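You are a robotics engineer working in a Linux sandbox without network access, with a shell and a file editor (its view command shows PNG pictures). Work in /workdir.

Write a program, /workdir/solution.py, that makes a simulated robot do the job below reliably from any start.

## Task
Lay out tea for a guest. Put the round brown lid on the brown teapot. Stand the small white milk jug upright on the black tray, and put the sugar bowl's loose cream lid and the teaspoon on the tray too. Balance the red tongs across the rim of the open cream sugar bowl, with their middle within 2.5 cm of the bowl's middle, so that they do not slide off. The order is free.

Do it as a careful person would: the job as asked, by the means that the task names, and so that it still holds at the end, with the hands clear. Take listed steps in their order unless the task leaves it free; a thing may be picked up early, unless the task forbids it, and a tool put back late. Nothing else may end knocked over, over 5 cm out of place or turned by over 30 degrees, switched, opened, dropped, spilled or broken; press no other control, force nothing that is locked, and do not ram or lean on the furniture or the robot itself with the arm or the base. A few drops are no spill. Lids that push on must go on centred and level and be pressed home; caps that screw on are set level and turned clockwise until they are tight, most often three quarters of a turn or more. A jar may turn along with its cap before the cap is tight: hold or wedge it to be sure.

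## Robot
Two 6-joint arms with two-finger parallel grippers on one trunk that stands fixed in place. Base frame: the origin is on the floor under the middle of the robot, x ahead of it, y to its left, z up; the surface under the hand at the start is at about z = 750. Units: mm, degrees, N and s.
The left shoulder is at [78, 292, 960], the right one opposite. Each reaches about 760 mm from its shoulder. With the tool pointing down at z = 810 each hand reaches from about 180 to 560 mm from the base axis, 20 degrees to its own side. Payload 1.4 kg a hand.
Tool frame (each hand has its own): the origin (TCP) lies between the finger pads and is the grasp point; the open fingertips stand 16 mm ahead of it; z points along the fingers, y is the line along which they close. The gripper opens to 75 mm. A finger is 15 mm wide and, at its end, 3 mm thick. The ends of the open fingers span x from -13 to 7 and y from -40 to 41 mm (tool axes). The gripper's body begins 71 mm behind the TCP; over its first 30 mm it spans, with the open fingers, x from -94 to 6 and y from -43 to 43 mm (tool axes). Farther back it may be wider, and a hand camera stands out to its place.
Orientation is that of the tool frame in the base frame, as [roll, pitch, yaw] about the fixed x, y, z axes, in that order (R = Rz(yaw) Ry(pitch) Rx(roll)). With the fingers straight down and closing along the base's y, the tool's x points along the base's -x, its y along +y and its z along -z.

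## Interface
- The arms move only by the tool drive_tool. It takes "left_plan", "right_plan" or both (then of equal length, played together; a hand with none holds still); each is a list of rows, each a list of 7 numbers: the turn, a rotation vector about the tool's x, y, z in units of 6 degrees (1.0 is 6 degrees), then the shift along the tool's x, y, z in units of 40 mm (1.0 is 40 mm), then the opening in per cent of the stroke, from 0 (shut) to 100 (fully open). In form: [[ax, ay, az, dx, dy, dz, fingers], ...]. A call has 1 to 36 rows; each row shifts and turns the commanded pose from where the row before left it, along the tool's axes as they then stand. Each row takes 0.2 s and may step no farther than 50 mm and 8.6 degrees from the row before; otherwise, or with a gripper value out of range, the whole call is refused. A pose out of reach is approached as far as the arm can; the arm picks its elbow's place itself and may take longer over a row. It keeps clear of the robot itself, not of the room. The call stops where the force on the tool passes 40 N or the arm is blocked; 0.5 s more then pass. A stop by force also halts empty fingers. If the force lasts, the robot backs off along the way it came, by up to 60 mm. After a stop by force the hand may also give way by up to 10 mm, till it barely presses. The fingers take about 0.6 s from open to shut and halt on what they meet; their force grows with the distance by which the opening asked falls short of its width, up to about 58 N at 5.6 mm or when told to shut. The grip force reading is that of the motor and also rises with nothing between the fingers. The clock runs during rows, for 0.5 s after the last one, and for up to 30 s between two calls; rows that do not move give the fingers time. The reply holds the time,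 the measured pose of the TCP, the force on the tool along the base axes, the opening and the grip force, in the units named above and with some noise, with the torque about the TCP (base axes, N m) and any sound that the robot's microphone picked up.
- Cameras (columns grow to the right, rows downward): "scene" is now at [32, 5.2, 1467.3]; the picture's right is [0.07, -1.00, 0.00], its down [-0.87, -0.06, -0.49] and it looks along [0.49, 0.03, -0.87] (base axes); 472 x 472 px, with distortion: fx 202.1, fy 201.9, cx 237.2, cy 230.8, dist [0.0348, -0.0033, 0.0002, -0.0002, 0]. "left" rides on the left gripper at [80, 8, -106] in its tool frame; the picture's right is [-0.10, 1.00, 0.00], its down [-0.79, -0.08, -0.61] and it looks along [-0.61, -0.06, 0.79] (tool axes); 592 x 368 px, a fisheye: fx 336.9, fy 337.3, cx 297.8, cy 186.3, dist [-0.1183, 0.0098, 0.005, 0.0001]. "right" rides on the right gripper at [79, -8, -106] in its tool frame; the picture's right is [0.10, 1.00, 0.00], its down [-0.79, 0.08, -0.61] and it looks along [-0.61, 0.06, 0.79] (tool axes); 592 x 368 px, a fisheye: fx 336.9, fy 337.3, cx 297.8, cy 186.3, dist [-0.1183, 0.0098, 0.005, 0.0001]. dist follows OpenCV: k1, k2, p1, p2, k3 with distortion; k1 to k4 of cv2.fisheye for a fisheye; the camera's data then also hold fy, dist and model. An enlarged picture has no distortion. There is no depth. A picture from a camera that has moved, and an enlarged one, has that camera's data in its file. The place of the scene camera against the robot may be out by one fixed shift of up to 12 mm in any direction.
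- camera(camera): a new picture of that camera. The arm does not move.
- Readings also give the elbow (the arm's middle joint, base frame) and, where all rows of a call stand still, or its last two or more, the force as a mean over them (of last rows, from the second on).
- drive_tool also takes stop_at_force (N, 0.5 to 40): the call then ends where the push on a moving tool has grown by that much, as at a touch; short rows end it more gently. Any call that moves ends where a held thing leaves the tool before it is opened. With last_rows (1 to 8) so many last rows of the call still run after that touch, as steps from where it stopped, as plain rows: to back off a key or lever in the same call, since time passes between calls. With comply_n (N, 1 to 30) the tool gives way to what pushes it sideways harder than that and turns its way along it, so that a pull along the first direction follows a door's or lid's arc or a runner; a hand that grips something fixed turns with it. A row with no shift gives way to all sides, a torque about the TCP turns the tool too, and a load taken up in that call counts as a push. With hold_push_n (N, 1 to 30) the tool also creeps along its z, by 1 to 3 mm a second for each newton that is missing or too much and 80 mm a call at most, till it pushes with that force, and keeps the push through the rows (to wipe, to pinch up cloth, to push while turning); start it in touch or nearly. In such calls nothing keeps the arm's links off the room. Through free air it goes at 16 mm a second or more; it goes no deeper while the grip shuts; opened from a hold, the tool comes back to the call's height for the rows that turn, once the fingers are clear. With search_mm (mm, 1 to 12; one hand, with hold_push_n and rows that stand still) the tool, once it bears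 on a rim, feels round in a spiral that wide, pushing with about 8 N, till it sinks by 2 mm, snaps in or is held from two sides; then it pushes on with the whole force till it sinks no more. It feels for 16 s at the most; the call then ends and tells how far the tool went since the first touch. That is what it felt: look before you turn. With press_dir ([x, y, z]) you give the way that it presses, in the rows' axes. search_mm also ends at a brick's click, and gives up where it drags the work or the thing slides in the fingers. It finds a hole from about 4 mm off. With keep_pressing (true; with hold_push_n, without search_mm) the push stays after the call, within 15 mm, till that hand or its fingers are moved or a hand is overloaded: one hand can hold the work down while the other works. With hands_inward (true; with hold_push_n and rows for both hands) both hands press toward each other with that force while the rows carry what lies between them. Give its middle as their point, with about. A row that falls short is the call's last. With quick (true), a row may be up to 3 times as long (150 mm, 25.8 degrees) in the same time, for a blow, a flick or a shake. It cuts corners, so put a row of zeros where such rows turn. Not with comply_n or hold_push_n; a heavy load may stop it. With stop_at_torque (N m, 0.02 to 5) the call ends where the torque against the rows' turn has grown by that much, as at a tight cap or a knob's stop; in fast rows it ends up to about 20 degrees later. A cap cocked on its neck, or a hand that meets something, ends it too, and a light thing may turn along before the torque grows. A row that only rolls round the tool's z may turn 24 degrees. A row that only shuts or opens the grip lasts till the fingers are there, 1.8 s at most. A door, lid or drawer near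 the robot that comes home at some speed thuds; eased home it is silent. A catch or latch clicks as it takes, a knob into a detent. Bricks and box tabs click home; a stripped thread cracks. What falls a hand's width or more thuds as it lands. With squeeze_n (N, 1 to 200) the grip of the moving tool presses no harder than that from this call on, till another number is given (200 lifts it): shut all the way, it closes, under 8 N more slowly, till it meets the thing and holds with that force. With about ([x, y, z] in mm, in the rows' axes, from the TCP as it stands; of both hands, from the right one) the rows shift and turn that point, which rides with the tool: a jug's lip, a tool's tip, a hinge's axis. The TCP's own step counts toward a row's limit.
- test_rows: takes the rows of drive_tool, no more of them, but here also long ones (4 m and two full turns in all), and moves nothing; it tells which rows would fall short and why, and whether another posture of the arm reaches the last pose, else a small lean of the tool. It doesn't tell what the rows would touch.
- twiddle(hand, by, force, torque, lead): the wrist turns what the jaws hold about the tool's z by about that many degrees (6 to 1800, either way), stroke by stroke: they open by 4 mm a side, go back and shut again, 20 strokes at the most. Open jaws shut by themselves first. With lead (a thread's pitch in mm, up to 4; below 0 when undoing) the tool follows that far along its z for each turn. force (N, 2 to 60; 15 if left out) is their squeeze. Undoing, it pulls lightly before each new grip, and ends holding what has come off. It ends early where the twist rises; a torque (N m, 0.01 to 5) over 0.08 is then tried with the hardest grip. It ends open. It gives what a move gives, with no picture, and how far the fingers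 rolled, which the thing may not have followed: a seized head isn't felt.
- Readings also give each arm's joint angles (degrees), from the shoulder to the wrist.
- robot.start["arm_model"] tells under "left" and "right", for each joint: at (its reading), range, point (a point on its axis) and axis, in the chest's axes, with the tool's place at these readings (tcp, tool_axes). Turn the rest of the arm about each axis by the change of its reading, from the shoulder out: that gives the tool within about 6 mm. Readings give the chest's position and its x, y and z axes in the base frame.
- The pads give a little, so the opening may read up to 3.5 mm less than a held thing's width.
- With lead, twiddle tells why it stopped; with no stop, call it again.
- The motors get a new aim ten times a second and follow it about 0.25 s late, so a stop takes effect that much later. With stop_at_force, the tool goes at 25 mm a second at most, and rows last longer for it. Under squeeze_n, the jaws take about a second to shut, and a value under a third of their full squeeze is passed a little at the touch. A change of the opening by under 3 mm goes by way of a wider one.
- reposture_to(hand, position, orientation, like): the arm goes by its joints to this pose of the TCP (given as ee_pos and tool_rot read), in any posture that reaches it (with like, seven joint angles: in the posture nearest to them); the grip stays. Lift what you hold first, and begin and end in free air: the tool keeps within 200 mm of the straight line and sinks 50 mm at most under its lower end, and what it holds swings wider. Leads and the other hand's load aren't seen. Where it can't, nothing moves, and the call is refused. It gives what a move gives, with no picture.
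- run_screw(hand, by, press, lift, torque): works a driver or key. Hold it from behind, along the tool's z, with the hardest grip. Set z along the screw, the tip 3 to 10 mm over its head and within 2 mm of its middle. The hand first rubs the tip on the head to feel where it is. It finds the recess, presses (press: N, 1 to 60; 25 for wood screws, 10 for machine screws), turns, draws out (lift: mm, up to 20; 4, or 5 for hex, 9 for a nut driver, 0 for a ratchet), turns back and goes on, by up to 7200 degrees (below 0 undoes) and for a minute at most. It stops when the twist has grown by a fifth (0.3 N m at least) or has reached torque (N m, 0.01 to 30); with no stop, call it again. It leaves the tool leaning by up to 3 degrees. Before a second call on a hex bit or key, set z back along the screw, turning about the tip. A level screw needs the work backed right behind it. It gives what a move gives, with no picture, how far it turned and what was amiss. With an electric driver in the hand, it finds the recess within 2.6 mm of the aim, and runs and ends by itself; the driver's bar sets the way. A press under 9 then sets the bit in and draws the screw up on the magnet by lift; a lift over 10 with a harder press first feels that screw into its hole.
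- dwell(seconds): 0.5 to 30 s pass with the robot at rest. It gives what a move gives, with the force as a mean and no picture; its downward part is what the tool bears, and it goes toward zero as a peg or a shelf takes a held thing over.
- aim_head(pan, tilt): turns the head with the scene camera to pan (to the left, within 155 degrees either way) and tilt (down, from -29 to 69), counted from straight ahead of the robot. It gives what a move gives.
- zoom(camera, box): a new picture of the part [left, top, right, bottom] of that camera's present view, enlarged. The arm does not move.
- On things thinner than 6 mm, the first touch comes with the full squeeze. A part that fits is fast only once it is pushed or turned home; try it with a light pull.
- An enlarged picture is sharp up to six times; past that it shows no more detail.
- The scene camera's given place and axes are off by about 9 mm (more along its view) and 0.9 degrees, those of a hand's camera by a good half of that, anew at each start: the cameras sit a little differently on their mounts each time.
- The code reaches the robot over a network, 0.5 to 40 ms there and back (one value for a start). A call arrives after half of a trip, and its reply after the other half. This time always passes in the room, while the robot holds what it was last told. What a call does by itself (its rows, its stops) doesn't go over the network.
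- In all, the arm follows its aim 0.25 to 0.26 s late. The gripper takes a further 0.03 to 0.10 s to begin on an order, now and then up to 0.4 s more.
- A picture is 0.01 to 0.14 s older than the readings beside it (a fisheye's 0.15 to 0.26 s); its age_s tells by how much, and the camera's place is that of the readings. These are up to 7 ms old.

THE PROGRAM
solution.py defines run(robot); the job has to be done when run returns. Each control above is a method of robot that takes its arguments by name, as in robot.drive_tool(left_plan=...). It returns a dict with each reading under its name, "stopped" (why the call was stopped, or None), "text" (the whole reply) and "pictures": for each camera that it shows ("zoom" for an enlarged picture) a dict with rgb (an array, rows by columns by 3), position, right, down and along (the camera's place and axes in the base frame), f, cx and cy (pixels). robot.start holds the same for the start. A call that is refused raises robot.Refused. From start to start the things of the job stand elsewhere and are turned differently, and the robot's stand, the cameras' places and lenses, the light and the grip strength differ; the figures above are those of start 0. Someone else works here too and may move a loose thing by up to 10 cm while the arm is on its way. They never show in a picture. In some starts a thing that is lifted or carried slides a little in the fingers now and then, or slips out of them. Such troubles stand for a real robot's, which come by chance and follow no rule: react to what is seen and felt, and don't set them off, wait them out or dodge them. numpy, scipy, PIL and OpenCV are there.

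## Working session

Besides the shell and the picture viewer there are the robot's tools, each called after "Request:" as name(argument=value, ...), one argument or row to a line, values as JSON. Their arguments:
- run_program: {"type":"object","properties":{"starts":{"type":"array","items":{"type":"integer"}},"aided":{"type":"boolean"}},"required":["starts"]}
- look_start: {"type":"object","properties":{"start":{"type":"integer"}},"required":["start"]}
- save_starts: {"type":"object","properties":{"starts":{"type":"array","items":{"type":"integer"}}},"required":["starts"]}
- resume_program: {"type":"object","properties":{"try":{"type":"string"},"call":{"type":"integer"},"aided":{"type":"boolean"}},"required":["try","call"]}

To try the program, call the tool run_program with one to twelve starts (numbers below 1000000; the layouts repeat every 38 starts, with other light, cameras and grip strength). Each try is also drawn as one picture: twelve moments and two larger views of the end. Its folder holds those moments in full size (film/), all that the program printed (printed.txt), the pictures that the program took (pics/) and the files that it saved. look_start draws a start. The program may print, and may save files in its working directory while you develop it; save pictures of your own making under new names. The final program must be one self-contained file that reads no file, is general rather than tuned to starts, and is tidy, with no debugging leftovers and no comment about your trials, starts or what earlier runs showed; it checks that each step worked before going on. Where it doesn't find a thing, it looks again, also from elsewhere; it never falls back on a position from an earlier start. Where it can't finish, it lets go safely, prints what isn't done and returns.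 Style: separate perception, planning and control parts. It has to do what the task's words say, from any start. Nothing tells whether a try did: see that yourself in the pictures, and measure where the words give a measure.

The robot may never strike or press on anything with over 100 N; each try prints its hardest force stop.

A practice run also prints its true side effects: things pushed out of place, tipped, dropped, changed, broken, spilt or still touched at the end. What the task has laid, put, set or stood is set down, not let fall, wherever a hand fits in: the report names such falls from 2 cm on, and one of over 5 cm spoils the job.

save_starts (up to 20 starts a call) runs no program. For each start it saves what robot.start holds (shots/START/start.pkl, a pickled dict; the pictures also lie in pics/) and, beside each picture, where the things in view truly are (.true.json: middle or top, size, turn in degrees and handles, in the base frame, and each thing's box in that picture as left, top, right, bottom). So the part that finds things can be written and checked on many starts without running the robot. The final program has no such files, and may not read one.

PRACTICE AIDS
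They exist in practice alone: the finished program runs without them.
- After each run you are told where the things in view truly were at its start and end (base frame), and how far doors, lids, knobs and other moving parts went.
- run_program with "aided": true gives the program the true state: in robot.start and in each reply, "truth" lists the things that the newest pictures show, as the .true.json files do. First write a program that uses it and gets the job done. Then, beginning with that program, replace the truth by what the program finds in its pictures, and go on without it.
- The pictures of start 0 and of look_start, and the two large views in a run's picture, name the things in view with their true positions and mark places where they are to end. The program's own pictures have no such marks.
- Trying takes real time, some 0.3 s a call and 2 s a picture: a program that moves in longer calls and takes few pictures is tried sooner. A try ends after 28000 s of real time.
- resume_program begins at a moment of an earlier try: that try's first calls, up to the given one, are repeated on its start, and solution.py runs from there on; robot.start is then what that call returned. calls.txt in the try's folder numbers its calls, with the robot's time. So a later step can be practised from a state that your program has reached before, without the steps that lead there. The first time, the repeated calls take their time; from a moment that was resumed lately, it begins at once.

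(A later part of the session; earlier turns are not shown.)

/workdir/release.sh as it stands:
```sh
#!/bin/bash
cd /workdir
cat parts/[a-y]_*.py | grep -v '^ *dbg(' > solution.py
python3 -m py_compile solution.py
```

```bash
cd /workdir; cat parts/f_calib.py parts/g_plan.py
```

```text
# ======================================================================================
# Calibration
# ======================================================================================

# An arm's errors: six joint zeros, sag at shoulder, elbow and wrist, and the camera's turn on its mount.
ARM_MEAN = vec(0, 0, 0, 0, 0, 0, 0.25, 0.1, 0.5, -0.25, -0.3, 0)
ARM_SPREAD = vec(0.9, 1.1, 1.5, 2.2, 1.3, 3.2, 0.2, 0.2, 0.35, 0.5, 0.4, 0.3)
HEAD_SPREAD = vec(12, 12, 15, 1, 1, 1)
PLAY = 0.25


@dataclass
class ArmModel:
    """Maps the motors' reading of a hand's pose to where the hand truly is, and back."""
    hand: str
    mount: Pose = None
    errors: np.ndarray = field(default_factory=ARM_MEAN.copy)

    def true(self, reading):
        joints = joints_for(self.hand, reading.p, reading.R)[0]
        levers = np.sin(np.radians(np.cumsum(joints[1:4]))) * [UPPER_ARM, FOREARM[0], 150]
        sag = self.errors[6:9] * np.cumsum(levers[::-1])[::-1] / [400, 300, 100]
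        return pose_at(self.hand, joints + self.errors[:6] + np.r_[0, sag, 0, 0])

    def reading_for(self, true):
        reading = true
        for _ in range(5):
            reached = self.true(reading)
            reading = Pose(reading.p + true.p - reached.p, true.R @ reached.R.T @ reading.R)
        return reading

    def camera(self, reading):
        tips, R = FINGER_APEXES.mean(0), turn(self.errors[9:])
        return self.true(reading) @ Pose(tips - R @ tips, R) @ self.mount


@dataclass
class Look:
    """A hand camera's picture with the hand's reading."""
    hand: str
    reading: Pose
    view: View


def corrected(pose, errors):
    return Pose(pose.p + errors[:3], turn(errors[3:]) @ pose.R)


def rough_turn(looks, arm, things):
    """The turn of a hand camera, in its own axes, that brings most expected rims onto rims in its pictures."""
    reach, steps = 90, np.arange(-11, 11.1, 0.7)
    turns = np.stack(np.meshgrid(steps, steps, np.arange(-8, 8.1, 2)), -1).reshape(-1, 3)
    matrices = Rotation.from_rotvec(turns, degrees=True).as_matrix()
    score = -0.002 * (turns**2).sum(1)
    for look in looks:
        view = look.view.seen_from(arm.camera(look.reading))
        for name, pose in things.items():
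            centre = rim_centre(name, pose)
            if np.abs(view.project(centre) - view.centre).max() < 330 and np.linalg.norm(centre - view.pose.p) < 560:
                votes = cv2.dilate(np.maximum(rim_votes(view, name, pose, reach) - 0.3, 0), np.ones((15, 15)))
                shifts = view.project(view.pose.apply(view.pose.local(centre) @ matrices)) - view.project(centre)
                score = score + sample(np.pad(blur(votes, 3), 1), shifts + reach + 1)
    return turns[score.argmax()]


def sight_near(view, name, guess, reach, rise=20.0, lean=0.0):
    """Find a round thing within `reach` pixels of where it is expected; None if it isn't in view."""
    centre = rim_centre(name, guess)
    if view.shows(outline(view, RIMS[name][0], guess)[0]).mean() < 0.3:
        return None
    shift = peaks(rim_votes(view, name, guess, reach), 1, 1)[0] - reach
    there = view.pose.p + view.rays(view.project(centre) + shift)[0] * np.linalg.norm(centre - view.pose.p)
    return fit_round(view, name, guess.shifted(there - centre), rise, lean)


def miss_in_sigmas(expected, measured, focal):
    """Differences between two points in a camera's axes, scaled by how well a rim's centre is measured."""
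    distance = np.linalg.norm(measured)
    along = (expected - measured) @ measured / distance
    return np.r_[(expected - measured - along * measured / distance) * focal / distance / 0.7, along / distance / 0.015]


class Calibration:
    """Corrects the head camera and both arms, so that all cameras agree on where the round things stand."""

    def __init__(self, plan, things):
        self.head = np.zeros(6)
        self.arms = {hand: ArmModel(hand) for hand in HANDS}
        self.plan_pose = plan.pose
        self.landmarks = {name: plan.pose.local(rim_centre(name, pose)) for name, pose in things.items()}
        self.matches = []

    def things(self, head):
        camera, found = corrected(self.plan_pose, head), {}
        for name, seen in self.landmarks.items():
            ray = camera.R @ seen
            x, y, _ = camera.p + ray * (DESK + RIMS[name][0].height - camera.p[2]) / ray[2]
            found[name] = standing(x, y)
        return found

    def match(self, looks, turns, reach):
        self.matches = []
        for index, look in enumerate(looks):
            camera = self.arms[look.hand].camera(look.reading)
            view = look.view.seen_from(Pose(camera.p, camera.R @ turn(turns[look.hand])))
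            for name, pose in self.things(self.head).items():
                near = np.linalg.norm(pose.p - camera.p) < 600
                seen = near and sight_near(view, name, pose, reach, lean=0.5 if reach < 15 else 4.0)
                if seen and seen.support > 0.5:
                    self.matches.append((index, name, view.pose.local(rim_centre(name, seen.pose))))

    def adjust(self, looks):
        """Least squares over all errors; each look may also have a little play of its own."""
        def unpack(x):
            arms = {hand: replace(self.arms[hand], errors=ARM_MEAN + ARM_SPREAD * part)
                    for hand, part in zip(HANDS, np.split(x[6:6 + 2 * len(ARM_MEAN)], 2))}
            return x[:6] * HEAD_SPREAD, arms, x[6 + 2 * len(ARM_MEAN):].reshape(-1, 3) * PLAY

        def misses(x):
            head, arms, play = unpack(x)
            things = self.things(head)
            cameras = [corrected(arms[look.hand].camera(look.reading), np.r_[0, 0, 0, own])
                       for look, own in zip(looks, play)]
            return np.array([miss_in_sigmas(cameras[i].local(rim_centre(name, things[name])), seen,
                                            looks[i].view.focal[0]) for i, name, seen in self.matches]).reshape(-1, 4)

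        x = np.zeros(6 + 2 * len(ARM_MEAN) + 3 * len(looks))
        for tolerance in (1000, 30, 10, 4, 3, 3):
            miss = misses(x)
            slope = np.stack([(misses(x + 0.01 * e) - miss).ravel() / 0.01 for e in np.eye(len(x))], 1)
            weight = np.repeat(1 / (1 + (miss**2).sum(1) / tolerance**2), 4)
            x -= np.linalg.solve(slope.T * weight @ slope + np.eye(len(x)), slope.T @ (weight * miss.ravel()) + x)
        self.head, self.arms, _ = unpack(x)
        return np.linalg.norm(misses(x), axis=1)

    def solve(self, looks):
        """Returns, for each hand, how many rims in its looks agree with the result."""
        turns = {hand: rough_turn([look for look in looks if look.hand == hand], arm, self.things(self.head))
                 for hand, arm in self.arms.items()}
        for reach in (22, 12, 5):
            self.match(looks, turns, reach)
            misses = self.adjust(looks)
            turns = dict.fromkeys(HANDS, np.zeros(3))
        agreed = [looks[match[0]].hand for match, miss in zip(self.matches, misses) if miss < 4]
        return {hand: agreed.count(hand) for hand in HANDS}


# ======================================================================================
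# Planning
# ======================================================================================

HOVER = 45.0
JOINT_RANGE = np.array([(-110, 110), (-88, 118), (14, 175), (-88, 88), (-88, 88), (-118, 118)], float)


@dataclass(frozen=True)
class Grip:
    """How to take a thing: the point between the pads, the opening to come with, and the width when held."""
    point: tuple
    gap: float
    held: tuple
    best_pitch: float
    across: bool = False
    skews: tuple = (0,)
    slides: tuple = (0,)


GRIPS = {
    POT_LID: Grip((0, 0, 33), 50, (12, 22), 32),
    BOWL_LID: Grip((0, 0, 30), 50, (12, 22), 25),
    JUG: Grip((0, 0, 78), 75, (52, 68), 25),
    SPOON: Grip((-4, 0, 8), 36, (1, 11), 10, True, (-20, -10, 0, 10, 20), (-45, -30, -15, 0, 8)),
    TONGS: Grip((-2, 0, 14), 60, (8, 42), 10, True, (-8, 0, 8), (-55, -38, -20, -10, 0, 8)),
}


def placed(points, p, R):
    return np.einsum('...ij,nj->...ni', R, points) + p[..., None, :]


def strain(hand, p, R, reserve=5.0):
    """A cost that grows as poses near the limits of the arm, and is infinite within `reserve` mm or degrees of them."""
    joints, spare = joints_for(hand, p, R)
    margin = np.minimum(joints - JOINT_RANGE[:, 0], JOINT_RANGE[:, 1] - joints).min(-1)
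    cost = 3 * ramp(spare, 22, 4) + 3 * ramp(margin, 18, 6) + (joints[..., 4] / 45) ** 2 + (joints[..., 5] / 90) ** 2
    return np.where(np.minimum(spare, margin) > reserve, cost, np.inf)


def crowding(gaps):
    return np.where(gaps > 3, 12 * ramp(gaps, 24, 3) ** 2, np.inf)


def reach_costs(hand, p, R):
    """The strain of coming straight down to each pose."""
    return np.maximum(strain(hand, p, R), strain(hand, p + HOVER * UP, R))


def hand_costs(name, p, R, support, things, load=np.zeros((0, 3))):
    """The cost of the open hand's nearness to the desk and the things, with the points of its load."""
    body = hand_points(GRIPS[name].gap)
    upper = placed(body[body[:, 2] < -15], p, R)
    costs = crowding(clearance(placed(np.r_[body, load], p, R), obstacles(things, name, support)))
    costs += crowding(upper[:, body[body[:, 2] < -15, 2] < -30, 2].min(-1) - DESK)
    return costs + crowding(clearance(upper, solids_of(support, things[support]))) if support in things else costs


def grasps(name, things):
    """All ways to take a thing as (cost, hand, tool pose), cheapest first."""
    grip, pose, found = GRIPS[name], things[name], []
    own_yaw, support = bearing(pose.R[:, 0]), support_of(name, pose.p[2])
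    for hand in HANDS:
        if grip.across:
            skew, pitch, along, flip = combinations(grip.skews, np.arange(-30, 61, 5), grip.slides, (0, 180))
            yaw, costs = own_yaw + flip + skew, (skew / 12) ** 2 + (along / 20) ** 2
        else:
            swing, pitch, along, costs = combinations(np.arange(-90, 91, 10), np.arange(10, 66, 5), [0], [0])
            yaw = bearing(pose.p - SHOULDERS[hand]) + swing
        R = pointing(yaw, pitch)
        p = pose.apply(grip.point + along[:, None] * [1, 0, 0]) - R @ PAD
        costs = costs + ((pitch - grip.best_pitch) / 20) ** 2 + reach_costs(hand, p, R)
        if name == JUG:
            costs[np.abs(np.sin(np.radians(yaw - own_yaw))) > 0.8] = np.inf
        p, R, costs = (a[np.isfinite(costs)] for a in (p, R, costs))
        costs += hand_costs(name, p, R, support, things)
        if name == JUG:
            gaps = clearance(placed(hand_points(grip.held[1]), p, R), solids_of(JUG, pose, JUG_HANDLE_AND_SPOUT))
            costs += crowding(gaps + 2) / 2
        found += [(costs[i], hand, Pose(p[i], R[i])) for i in np.flatnonzero(np.isfinite(costs))]
    return sorted(found, key=lambda item: item[0])


def gripped(name, tool, pose):
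    """Where a thing sits in the tool's axes once the fingers have centred it and turned a long one along them."""
    if GRIPS[name].across:
        pad, spin = tool.apply(PAD), yawed(wrap(2 * (bearing(tool.R[:, 1]) - 90 - bearing(pose.R[:, 0]))) / 2)
        pose = Pose(pad + spin @ (pose.p - pad), spin @ pose.R)
    held = tool.inverse() @ pose
    return held.shifted(vec(0, -held.apply(GRIPS[name].point)[1], 0))


def moved_along(grasp, name, old, new):
    """The same grasp for a thing that is at `new` instead of `old`."""
    point, spin = GRIPS[name].point, yawed(bearing(new.R[:, 0]) - bearing(old.R[:, 0]))
    return Pose(new.apply(point) + spin @ (grasp.p - old.apply(point)), spin @ grasp.R)


@dataclass
class Seats:
    """Places where a point of a thing may be set down, what each costs, and how far the thing may lean back there."""
    places: np.ndarray
    costs: np.ndarray
    point: np.ndarray = field(default_factory=lambda: np.zeros(3))
    leans: np.ndarray = 0.0


GOALS = {POT_LID: TEAPOT, BOWL_LID: TRAY, SPOON: TRAY, JUG: TRAY, TONGS: BOWL}
TRAY_PLACES = {JUG: vec(25, -90, 0), BOWL_LID: vec(-30, 110, 0), SPOON: vec(0, 15, 0)}
HANDY_PLACE = vec(420, 0, DESK)
# A flatter hand reaches farther, so the lid may come to a far teapot with its near edge down.
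LID_LEANS = vec(0, 9)


def final_seats(name, things):
    goal = things[GOALS[name]]
    if name == POT_LID:
        raised = RIMS[POT_LID][0].radius * np.sin(np.radians(LID_LEANS))
        return Seats(lid_on(goal).p + raised[:, None] * UP, 1.6 * LID_LEANS, leans=LID_LEANS)
    if name == TONGS:
        return Seats(goal.p[None] + TONGS_SEAT * UP, np.zeros(1), TONGS_MIDDLE)
    places = goal.apply(block(np.arange(-120, 121, 20), np.arange(-72, 73, 18), [TRAY_FLOOR - DESK]))
    return Seats(places, (span(places - goal.p - TRAY_PLACES[name]) / 90) ** 2)


def handy_seats(bare):
    """Places on the bare desk, best where both hands reach with ease."""
    return Seats(bare, (span(bare - HANDY_PLACE) / 70) ** 2)


def placings(name, hand, held, seats, things):
    """Ways to set down a thing that sits at `held` in the tool's axes, as (cost, its pose), cheapest first."""
    places, upright = seats.places, held.R.T
    swings = np.arange(-90, 91, 10.0 if len(places) < 10 else 22.5)
    yaws = bearing(places - SHOULDERS[hand])[:, None] + swings
    angles = np.c_[yaws.ravel(), -np.repeat(seats.leans + np.zeros(len(places)), len(swings))]
    R = Rotation.from_euler('ZY', angles, degrees=True).as_matrix() @ yawed(90 - bearing(upright[:, 1])) @ upright
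    p = np.repeat(places, len(swings), 0) - R @ held.apply(seats.point)
    costs = np.repeat(seats.costs, len(swings)) + reach_costs(hand, p, R)
    order = np.argsort(costs)[:min(250, np.isfinite(costs).sum())]
    p, R, costs = p[order], R[order], costs[order]
    costs += hand_costs(name, p, R, support_of(name, places[0, 2]), things, held.apply(underside(name)))
    return [(costs[i], Pose(p[i], R[i]) @ held) for i in np.argsort(costs) if np.isfinite(costs[i])]


def sweep(hand, start, goal, bulge, count):
    """Poses from start to goal round the shoulder, bulging outward by so many mm; the wrist stays unwound."""
    ends = []
    for pose in (start, goal):
        arm, yaw = pose.p - SHOULDERS[hand], bearing(pose.R[:, 1]) - 90
        ends.append(np.r_[bearing(arm), span(arm), pose.p[2], wrap(yaw - bearing(arm))])
    share = np.linspace(0, 1, count)
    angle, radius, z, yaw = (ends[0] + share[:, None] * (ends[1] - ends[0])).T
    p = level(SHOULDERS[hand]) + (radius + bulge * np.sin(np.pi * share))[:, None] * heading(angle) + z[:, None] * UP
    first, last = (yawed(-end[0] - end[3]) @ pose.R for end, pose in zip(ends, (start, goal)))
    tilts = Rotation.from_rotvec(share[:, None] * rotvec_of(last @ first.T), degrees=True).as_matrix() @ first
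    return p, Rotation.from_euler('z', (angle + yaw)[:, None], degrees=True).as_matrix() @ tilts


def route(hand, start, goal, body, solids, margin):
    """The lowest way between two poses that keeps `margin` above everything: (cost, poses), or None."""
    ways = []
    for bulge in (0, -50, 50, -110, -180):
        p, R = sweep(hand, start, goal, bulge, 25)
        beside, above = beside_and_above(placed(body, p, R), solids)
        leeway = np.minimum(span(p - start.p), span(p - goal.p))[:, None, None] / 2 + 4
        lift = np.where(beside < np.minimum(margin, leeway), margin - above, 0).max((1, 2)).clip(0)
        run = np.r_[0, np.cumsum(span(np.diff(p, axis=0)) + 2)]
        lift = (lift - np.maximum(np.abs(run - run[:, None]) - 15, 0)).max(1)
        p = p + lift[:, None] * UP
        cost = (run[-1] + np.trapezoid(lift, run) / 15) / 250
        if np.isfinite(strain(hand, p, R, 10.0 if bulge > 0 else 1.0)[int(lift[0] < 10):]).all():
            ways.append((cost, [Pose(*pose) for pose in zip(p, R)] + [goal]))
    return min(ways, key=lambda way: way[0], default=None)


@dataclass
class Move:
    """Take a thing with one hand at `grasp` and set it down on one of the seats."""
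    cost: float
    name: str
    hand: str
    grasp: Pose
    seats: Seats
    goal: Pose
    final: bool = True


LIFT = 28.0


def plan_carry(name, hand, start, held, seats, things):
    """The cheapest way to bring a held thing over a seat: (cost, the thing's pose there, tool poses), or None."""
    body = np.r_[hand_points(GRIPS[name].held[1]), held.apply(underside(name))]
    for cost, goal in placings(name, hand, held, seats, things)[:4]:
        if way := route(hand, start, (goal @ held.inverse()).shifted(LIFT * UP), body, obstacles(things, name), 20):
            return cost + way[0], goal, way[1]
    return None


def plan_move(name, seats, things, failed):
    """The cheapest move of a thing to one of the seats, or None; grasps like those of failed moves cost more."""
    def with_failures(cost, hand, grasp):
        return cost + 3 * sum(move.name == name and move.grasp.angle_to(grasp) < 12 for move in failed), hand, grasp

    best, tried = None, set()
    for cost, hand, grasp in sorted((with_failures(*item) for item in grasps(name, things)), key=lambda item: item[0]):
        held = gripped(name, grasp, things[name])
        kind = (hand, round(grasp.R[2, 2], 2)) + (() if name in LIDS else (round(held.R[1, 0] * 2), held.R[0, 0] > 0))
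        if best and cost + 1.5 > best.cost:
            break
        if kind not in tried and (carry := plan_carry(name, hand, grasp.shifted(LIFT * UP), held, seats, things)):
            if not best or cost + carry[0] < best.cost:
                best = Move(cost + carry[0], name, hand, grasp, seats, carry[1])
        tried.add(kind)
    return best


def choose_move(todo, things, bare, failed):
    """The first easy move, or else the easiest; a thing that can't well go straight to its goal is first put handy."""
    moves = []
    for name in todo:
        if move := plan_move(name, final_seats(name, things), things, failed):
            moves.append(move)
            if move.cost < 9:
                return move
    for name in todo:
        if move := len(bare) and plan_move(name, handy_seats(bare), things, failed):
            if then := plan_move(name, final_seats(name, things), {**things, name: move.goal}, failed):
                moves.append(replace(move, cost=max(move.cost, then.cost) + 3, final=False))
    return min(moves, key=lambda move: move.cost, default=None)


def is_done(name, things):
    """Whether a thing is where the job wants it."""
    if name not in things or GOALS[name] not in things:
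        return False
    pose, goal = things[name], things[GOALS[name]]
    if GOALS[name] == TRAY:
        return on_tray(goal, pose.apply(underside(name) * (0.8 if name == SPOON else 0.6)))
    middle = pose.apply(TONGS_MIDDLE) if name == TONGS else pose.p
    return bool(support_of(name, pose.p[2])) and span(middle - goal.p) < 16


def first_look_pose(name, hand, grasp, things):
    """A pose over a grasp from which to check the thing; a little farther back where there is room, to see more."""
    over = grasp.shifted((HOVER + 10 * (name == JUG)) * UP)
    back = over.shifted(-30 * ramp(grasp.R[2, 0], -0.3, -0.6) * unit(level(grasp.R[:, 2])))
    room = clearance(back.apply(hand_points(GRIPS[name].gap)), obstacles(things)) > 22
    return back if room and np.isfinite(strain(hand, back.p, back.R)) else over


def look_pose(hand, mount, style, things):
    """The pose of a style (pitch, swing, height) from which a hand's camera has most rims in clear view."""
    pitch, swing, z = style
    rims = np.array([rim_centre(name, pose) for name, pose in things.items()])
    best = None
    for angle in np.arange(-45, 56, 5.0) * (1 if hand == 'right' else -1):
        for radius in range(300, 561, 20):
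            pose = Pose(level(SHOULDERS[hand]) + radius * heading(angle) + z * UP, pointing(angle + swing, pitch))
            seen = (pose @ mount).local(rims)
            distance = np.linalg.norm(seen, axis=1)
            u, v = np.degrees(np.arctan2(seen[:, :2].T, seen[:, 2]))
            clear = np.maximum(ramp(v, 2, -6), ramp(np.abs(u), 14, 6) * ramp(v, 20, 12))
            score = (clear * ramp(v, -32, -22) * ramp(np.abs(u), 52, 40) * ramp(distance, 600, 300)).sum()
            score -= 0.2 * strain(hand, pose.p, pose.R)
            if best is None or score > best[0]:
                best = score, pose
    return best[1]
```

```bash
cd /workdir; cat parts/h_control.py; cat dev/rec.py; cat dev/e33.py; cat dev/lib.py dev/hv.py dev/f.sh dev/sum.py
```

```text
# ======================================================================================
# Control
# ======================================================================================

class Setback(Exception):
    """A step did not go as planned; the desk is to be looked at afresh."""


class Hindrance(Setback):
    """A hand did not get where it was sent."""


class Motors:
    """Turns paths into drive rows and keeps track of what each hand was last told; poses are motor readings."""

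    def __init__(self, robot):
        self.robot = robot
        self.state = robot.start
        self.aim = {hand: self.reading(hand) for hand in HANDS}
        self.opening = dict.fromkeys(HANDS, FULL_GAP)

    def reading(self, hand):
        R = Rotation.from_euler('xyz', self.state[hand + '_tool_rot'], degrees=True).as_matrix()
        return Pose(vec(*self.state[hand + '_ee_pos']), R)

    def gap(self, hand):
        return self.state[hand + '_finger_gap']

    def give(self, hand):
        """How far the hand is from its command."""
        return self.reading(hand).p - self.aim[hand].p

    def row(self, change, opening):
        return [*(rotvec_of(change.R) / 6).tolist(), *(change.p / 40).tolist(), 100 * min(opening / FULL_GAP, 1.0)]

    def rows(self, hand, path, step):
        rows, now = [], self.aim[hand]
        for goal in path:
            count = max(np.linalg.norm(goal.p - now.p) / step, now.angle_to(goal) / min(7.5, step / 3), 1)
            for left in range(int(np.ceil(count)), 0, -1):
                after = now.toward(goal, 1 / left)
                rows.append(self.row(now.inverse() @ after, self.opening[hand]))
                now = after
        return rows

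    def drive(self, paths, step=40.0, **options):
        """Move hands through poses, at most `step` mm a row. True if nothing cut the move short."""
        plans = {hand: self.rows(hand, path, step) for hand, path in paths.items()}
        length = max(map(len, plans.values()))
        for hand, rows in plans.items():
            rows += [self.row(STILL, self.opening[hand])] * (length - len(rows))
        for first in range(0, length, 36):
            self.state = self.robot.drive_tool(**{hand + '_plan': rows[first:first + 36]
                                                  for hand, rows in plans.items()}, **options)
            if self.state['stopped'] or 'short by' in self.state['text']:
                dbg('      stop:', self.state['stopped'] or self.state['text'][self.state['text'].index('short by') - 100:][:250])
                self.aim.update({hand: self.reading(hand) for hand in paths})
                return False
        self.aim.update({hand: path[-1] for hand, path in paths.items()})
        return True

    def shut(self, hand, force):
        self.opening[hand] = 0.0
        self.drive({hand: [self.aim[hand]]}, squeeze_n=force)

    def open(self, hand, gap):
        """Open the fingers gently, so that a springy thing doesn't jump."""
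        gaps = np.r_[np.linspace(self.gap(hand) + 4, gap, 5), gap]
        self.opening[hand] = gap
        self.state = self.robot.drive_tool(**{hand + '_plan': [self.row(STILL, float(g)) for g in gaps]})

    def wait(self):
        self.state = self.robot.dwell(seconds=0.5)


# How far friction alone may hold a sinking hand above its command.
FREE_GIVE = 12.0
PARKED = {'left': Pose(vec(220, 480, 1000), pointing(45, 0)), 'right': Pose(vec(220, -480, 1000), pointing(-45, 0))}


class Arm:
    """One arm, moved in true coordinates. `load` names the thing it holds, and `held` is its pose in tool axes."""

    def __init__(self, motors, hand):
        self.motors, self.hand = motors, hand
        self.model = ArmModel(hand)
        self.load = self.held = None

    def where(self):
        return self.model.true(self.motors.reading(self.hand))

    def drive(self, path, step, **options):
        whole = self.motors.drive({self.hand: path}, step, **options)
        self.check_load()
        return whole

    def check_load(self):
        if self.load:
            name, (least, most) = self.load, GRIPS[self.load].held
            if not least < self.motors.gap(self.hand) < most:
                self.load = None
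                raise Setback('the fingers do not hold the %s' % name)

    def follow(self, path, step):
        """Move through poses, allowing for as much sag as the arm has now."""
        sag = max(-self.motors.give(self.hand)[2], 0) * bool(self.load)
        if not self.drive([self.model.reading_for(pose).shifted(sag * UP) for pose in path], step):
            raise Hindrance('the %s arm was stopped' % self.hand)

    def swing(self, reading):
        """Go round the shoulder to a pose, high above the things."""
        p, R = sweep(self.hand, self.motors.aim[self.hand], reading, 0, 7)
        self.drive([Pose(*pose) for pose in zip(p[1:], R[1:])], 40)

    def travel(self, goal, things):
        """Move the empty hand to a place over a pose; where its reach allows, higher than anything may stand."""
        for solids in (np.r_[obstacles(things), ANYWHERE], obstacles(things)):
            if way := route(self.hand, self.where(), goal, hand_points(FULL_GAP), solids, 35):
                return self.follow(way[1][:-1:2], 45)
        raise Hindrance('there is no way for the %s hand' % self.hand)

    def withdraw(self, things):
        try:
            self.travel(self.model.true(PARKED[self.hand]), things)
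        except Hindrance:
            now = self.motors.reading(self.hand)
            inward = unit(level(SHOULDERS[self.hand] - now.p))
            self.drive([now.shifted(max(950 - now.p[2], 0) * (UP + 0.4 * inward))], 20)
            self.swing(PARKED[self.hand])

    def nudge(self, want, down, gain=0.7):
        """One small step down that also steers towards a reading. Returns how far the hand sank."""
        now, aim = self.motors.reading(self.hand), self.motors.aim[self.hand]
        dbg('    nudge', want.p - now.p, now.p - aim.p, down, self.motors.state[self.hand + '_wrist_force'])
        twist = turn(0.7 * gain * rotvec_of(want.R @ now.R.T))
        step = Pose(aim.p + gain * level(want.p - now.p) - down * UP, twist @ aim.R)
        if span(aim.p - now.p) > 25 or not self.drive([step], 15):
            raise Hindrance('the %s hand met something' % self.hand)
        return now.p[2] - self.motors.reading(self.hand).p[2]

    def approach(self, goal, tolerance, step):
        """Get over a pose and to its height in small steps, making up for the joints' give as it shows.

        The joints are soft, so a touch shows as the hand falling behind its command.
        """
        want, behind = self.model.reading_for(goal), -6.0
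        for _ in range(30):
            miss = self.motors.reading(self.hand).p - want.p
            stuck = behind > 11 and self.motors.give(self.hand)[2] > FREE_GIVE
            if stuck or (span(miss) < tolerance and -3 < miss[2] < 1.5 * tolerance):
                break
            down = np.clip(0.8 * miss[2], -step, step * (span(miss) < 2 * tolerance + 1))
            sunk = self.nudge(want, down)
            behind = 0.0 if sunk > down / 2 > 1 else behind + down - sunk
        if np.linalg.norm(self.motors.reading(self.hand).p - want.p) > 2 * tolerance + 5:
            raise Hindrance('the %s hand could not get there' % self.hand)

    def creep(self, goal, step=4.0, deepest=18.0):
        """Lower the hand, steered over a pose, till it bears lightly on something. Returns its height over the pose.

        Friction too holds the hand back for a moment, so it has to fall further behind where no touch is expected.
        """
        want, behind = self.model.reading_for(goal), -6.0
        for _ in range(80):
            above, give = self.motors.reading(self.hand).p[2] - want.p[2], self.motors.give(self.hand)
            touches = behind > 4 if above < 5 else behind > 9 and give[2] > FREE_GIVE
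            if touches or span(give) > 16 or above < -deepest:
                break
            sunk = self.nudge(want, step, 0.7 * (behind < 4))
            behind = 0.0 if sunk > step / 2 else behind + step - sunk
        return self.where().p[2] - goal.p[2]

    def relax(self):
        """Stop pressing, without moving."""
        now, aim = self.motors.reading(self.hand), self.motors.aim[self.hand]
        self.drive([Pose(vec(*now.p[:2], max(aim.p[2], now.p[2])), aim.R)], 15)

    def slide(self, by):
        """Shift the hand sideways as far as that takes no force to speak of."""
        self.relax()
        want = self.motors.reading(self.hand).shifted(by)
        for _ in range(4):
            self.nudge(want, 0)

    def rise(self, by):
        """Go straight up: steered at first, while the joints' friction turns round and things are still near."""
        goal = self.where().shifted(by * UP)
        with suppress(Hindrance):
            self.approach(self.where().shifted(min(by, 24) * UP), 4, 7)
        self.drive([self.motors.aim[self.hand].shifted(max(goal.p[2] - self.where().p[2], 0) * UP)], 15)

    def grasp(self, name, pose):
        self.held = gripped(name, self.where(), pose)
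        self.motors.shut(self.hand, 30)
        dbg('gap', self.motors.gap(self.hand))
        self.load = name
        self.check_load()

    def let_go(self):
        self.relax()
        gap, self.load = GRIPS[self.load].gap, None
        self.motors.open(self.hand, gap)


# Middles and half widths of the enlarged pictures that cover the desk.
TILES = [(310, y, 215) for y in (-390, -90, 210, 510)] + [(640, y, 225) for y in (-300, 0, 280, 540)]
DESK_AREA = (178, 900), (-560, 720)


class Cameras:
    """Takes pictures and turns them into views from where the cameras truly are."""

    def __init__(self, robot, motors):
        self.robot, self.motors = robot, motors
        self.head = np.zeros(6)
        self.mounts = {hand: motors.reading(hand).inverse() @ View(robot.start['pictures'][hand]).pose
                       for hand in HANDS}

    def desk(self):
        """A plan view of the whole desk from the head."""
        whole = View(self.robot.camera(camera='scene')['pictures']['scene'])
        views, size = [whole], vec(*whole.rgb.shape[1::-1])
        for x, y, half in TILES:
            half *= whole.focal[0] / np.linalg.norm(vec(x, y, DESK) - whole.pose.p)
            middle = np.clip(whole.project(vec(x, y, DESK)), half + 1, size - half - 1)
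            box = np.r_[middle - half, middle + half].tolist()
            views.append(View(self.robot.zoom(camera='scene', box=box)['pictures']['zoom']))
            match_exposure(views[-1], whole)
        camera = corrected(whole.pose, self.head)
        return plan_view([view.seen_from(camera) for view in views], camera.p, *DESK_AREA)

    def raw_look(self, hand):
        self.motors.wait()
        return Look(hand, self.motors.reading(hand), View(self.robot.camera(camera=hand)['pictures'][hand]))

    def look(self, arm):
        look = self.raw_look(arm.hand)
        hide_gripper(look.view, arm.model.mount, self.motors.gap(arm.hand))
        return look.view.seen_from(arm.model.camera(look.reading))


def in_tool_axes(view, arm):
    return view.seen_from(arm.where().inverse() @ view.pose)


import pickle, time, traceback
class Rec:
    def __init__(s, robot):
        s._r = robot; s.start = robot.start; s.Refused = robot.Refused; s.log = [('start', s._clean(robot.start))]; s.f = open('dbg.txt', 'w'); s.t = 0; s.last = {}; s.potyaw = 0
    def _clean(s, r):
        d = {k: v for k, v in r.items() if k != 'pictures'}; d['pictures'] = {k: dict(v) for k, v in r.get('pictures', {}).items()}; return d
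    def tr(s, d):
        T = {t['name']: t for t in d.get('truth') or [] if 'centre' in t and 'yaw' in t}
        for n, t in T.items():
            if n not in SHAPES: continue
            now = np.r_[t['centre'], t.get('tilt') or 0]
            if n in s.last and np.abs(now - s.last[n]).max() > (0.5 if n == 'teapot lid' else 1.5):
                extra = now[:3] - vec(*s.last['teapot'][:2], 0) - 2.8 * heading(s.potyaw) if n == 'teapot lid' and 'teapot' in s.last and now[2] > 830 else ''
                print('%d        TRUE' % len(s.log), n, now, t['yaw'], extra, file=s.f, flush=True)
            if n not in s.last or np.abs(now - s.last[n]).max() > (0.5 if n == 'teapot lid' else 1.5): s.last[n] = now
            if n == 'teapot': s.potyaw = t['yaw']
    def __getattr__(s, name):
        def call(**kw):
            r = getattr(s._r, name)(**kw); d = s._clean(r); d['args'] = kw; s.tr(d); s.log.append((name, d)); s.t = r.get('time_s', s.t); return r
        return call
REC = None
def dbg(*a):
    np.set_printoptions(precision=2, suppress=True, linewidth=200)
    print('%d %.1f' % (len(REC.log) - 1, REC.t), *[round(float(x), 2) if isinstance(x, (float, np.floating)) else x for x in a], file=REC.f, flush=True)
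_run = run
OUT = []; _J = []; _pp = lambda p: (p.p, p.R)
_init, _look, _desk = Job.__init__, Cameras.look, Cameras.desk
def _init2(j, r): _init(j, r); _J.append(j)
def _things(): return {n: _pp(p) for n, p in _J[-1].things.items()} if _J else {}
def _look2(c, arm):
    v = _look(c, arm); OUT.append(dict(i=len(REC.log) - 1, kind='hand', hand=arm.hand, pose=_pp(v.pose), tool=_pp(arm.where()), mount=_pp(arm.model.mount), gap=c.motors.gap(arm.hand), things=_things(), truth=REC.log[-1][1].get('truth'), load=arm.load, held=arm.held and _pp(arm.held))); return v
def _desk2(c):
    i = len(REC.log); v = _desk(c); OUT.append(dict(i=i, kind='plan', head=c.head.copy(), things=_things(), truth=REC.log[i][1].get('truth'))); return v
Job.__init__, Cameras.look, Cameras.desk = _init2, _look2, _desk2
def run(robot):
    global REC
    REC = Rec(robot)
    try: _run(REC)
    except Exception:
        dbg(traceback.format_exc()); print('CRASH', traceback.format_exc()[-300:])
    finally:
        pickle.dump(REC.log, open('log.pkl', 'wb')); pickle.dump(OUT, open('views.pkl', 'wb'))


_drive0 = Arm.drive
_inj = dict(n=0, rng=None, names=Counter())
def _dropping_drive(self, path, step, **options):
    m = self.motors
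    if _inj['rng'] is None:
        _inj['rng'] = np.random.default_rng(int(m.robot.start['pictures']['scene']['f'] * 1000))
    if self.load and len(path) == 1 and _inj['names'][self.load] < 1 and _inj['rng'].random() < 0.045:
        _inj['names'][self.load] += 1
        dbg('DROP', self.load, (self.where() @ self.held).p, [f.name for f in traceback.extract_stack()[-5:-1]])
        m.opening[self.hand] = min(75.0, max(m.gap(self.hand) + 14, GRIPS[self.load].held[1] + 3))
        m.state = m.robot.drive_tool(**{self.hand + '_plan': [m.row(STILL, m.opening[self.hand])] * 3})
        m.aim[self.hand] = m.aim[self.hand]
        self.check_load()
    return _drive0(self, path, step, **options)
Arm.drive = _dropping_drive
import os,sys,glob,pickle,time,json
sys.path.insert(0,'/workdir/dev')
for _f in sorted(glob.glob('/workdir/parts/[a-y]_*.py')): exec(compile(open(_f).read(),_f,'exec'))
from truth import truth as _truth
def truth(s): return _truth(s%38)
np.set_printoptions(precision=2,suppress=True,linewidth=170)
def load(run): return pickle.load(open(f'/workdir/runs/{run}/log.pkl','rb'))
def pic(d): return View(next(iter(d['pictures'].values())))
def u8(im): return np.ascontiguousarray(np.clip(im,0,255).astype(np.uint8))
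def draw(im,uv,s=1,col=(0,255,0),r=14):
    for u in np.atleast_2d(uv):
        if np.all(np.abs(u)<1e4): cv2.circle(im,tuple(int(k) for k in np.round(((u+.5)*s-.5)*16)),r,col,-1,cv2.LINE_AA,4)
def save(name,ims,n):
    ims=[u8(i if i.ndim==3 else np.dstack([i]*3)) for i in ims]; h=max(i.shape[0] for i in ims); w=max(i.shape[1] for i in ims)
    ims=[np.pad(i,((0,h-i.shape[0]),(0,w-i.shape[1]),(0,0))) for i in ims]
    ims+=[ims[0]*0]*(-len(ims)%n)
    cv2.imwrite('/workdir/v/'+name+'.png',np.vstack([np.hstack(ims[i:i+n]) for i in range(0,len(ims),n)])[:,:,::-1])
S9=[49,51,53,57,65,69,70,71,72,73,74]
def dbg(*a):
    if os.environ.get("D"): print(*[round(float(x),3) if isinstance(x,(float,np.floating)) else x for x in a],end=" ")
from replay import replay
def views(run,kind):
    L=load(run)
    for o in replay(run):
        if o['kind']!=kind: continue
        o=dict(o); o['things']={n:Pose(*p) for n,p in o['things'].items()}
        if kind=='hand':
            v=pic(L[o['i']][1]); hide_gripper(v,Pose(*o['mount']),o['gap']); o['view']=v.seen_from(Pose(*o['pose'])); o['tool']=Pose(*o['tool'])
        else:
            ov=pic(L[o['i']][1]); T=[pic(d) for t,d in L[o['i']+1:o['i']+9]]
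            for t in T: match_exposure(t,ov)
            cam=corrected(ov.pose,o['head']); o['view']=plan_view([v.seen_from(cam) for v in T+[ov]],cam.p,*DESK_AREA)
        yield o
def seats(f='seat'):
    for d in pickle.load(open('/tmp/'+f+'.pkl','rb')):
        p,R=d['pose']; v=View(dict(rgb=d['rgb'],position=p,right=R[:,0],down=R[:,1],along=R[:,2],f=d['focal'][0],fy=d['focal'][1],cx=d['centre'][0],cy=d['centre'][1],dist=d['dist'],model='fisheye')); v.valid=d['valid']
        yield dict(d,view=v,tool=Pose(*d['tool']),held=Pose(*d['held']),pot=Pose(*d['pot']))
def plans():
    for d in pickle.load(open('/tmp/plans.pkl','rb')):
        v=View(dict(rgb=d['rgb'],position=d['eye'],right=[0,-1,0],down=[-1,0,0],along=[0,0,-1],f=d['focal'][0],cx=d['centre'][0],cy=d['centre'][1])); v.valid=d['valid']
        yield dict(d,view=v,things={n:Pose(*p) for n,p in d['things'].items()})
from lib import *
ims=[]
for spec in sys.argv[1:]:
    run,idx=spec.split(':'); want=list(map(int,idx.split(',')))
    for o in views(run,'hand'):
        if o['i'] not in want: continue
        v=o['view']; im=u8((v.rgb/255)**.7*255+~v.valid[...,None]*vec(0,0,30))
        for n,p in o['things'].items():
            if n in RIMS: draw(im,outline(v,RIMS[n][0],p)[0][::3],r=10)
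            elif n==TONGS: draw(im,v.project(p.apply(STENCILS[n].groups[0][2]))[::2],r=10)
            elif n==SPOON: draw(im,v.project(p.apply(np.r_[SPOON_HANDLE,SPOON_BOWL]))[::2],r=10)
        cv2.putText(im,run[4:]+' '+str(o['i']),(80,20),0,.6,(0,255,255)); ims.append(im[:330,50:540])
save('a',ims,3)
#!/bin/bash
# f.sh run from to [pattern to drop]
awk -v a=$2 -v b=$3 '$1+0>=a && $1+0<=b' /workdir/runs/$1/dbg.txt | grep -v -E "${4:-nudge| miss |creep|survey|mount|calib|   tongs 0|   spoon [01]}" | cut -c1-${W:-170}
"""one line per run: final truth checks"""
import sys,glob,pickle,numpy as np,re
for d in sorted(glob.glob('/workdir/runs/%s_*'%sys.argv[1])):
    t=open(d+'/dbg.txt').read()
    f=lambda pat:' '.join(re.findall(pat,t))
    print(d[14:],'| lid',f(r'lid above (\S+)'),'| touch',f(r'touch (\S+)'),'| check',f(r'check lid (\S+ \S+)'),'| minloc',min(re.findall(r'locate [a-z ]+ ([\d.]+)',t) or ['']),'| spoon',f(r'  spoon (\S+)'),'|',f(r'(?m)^(\d+) \S+ (?:SETBACK|      stop)'))
```

```bash
cd /workdir; ./release.sh; grep -n "dbg\|traceback" solution.py; awk 'length>120{print FILENAME": "FNR": "length}' solution.py; wc -l solution.py; cp solution.py dev/release_038.py
```

```text
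2070 solution.py
```

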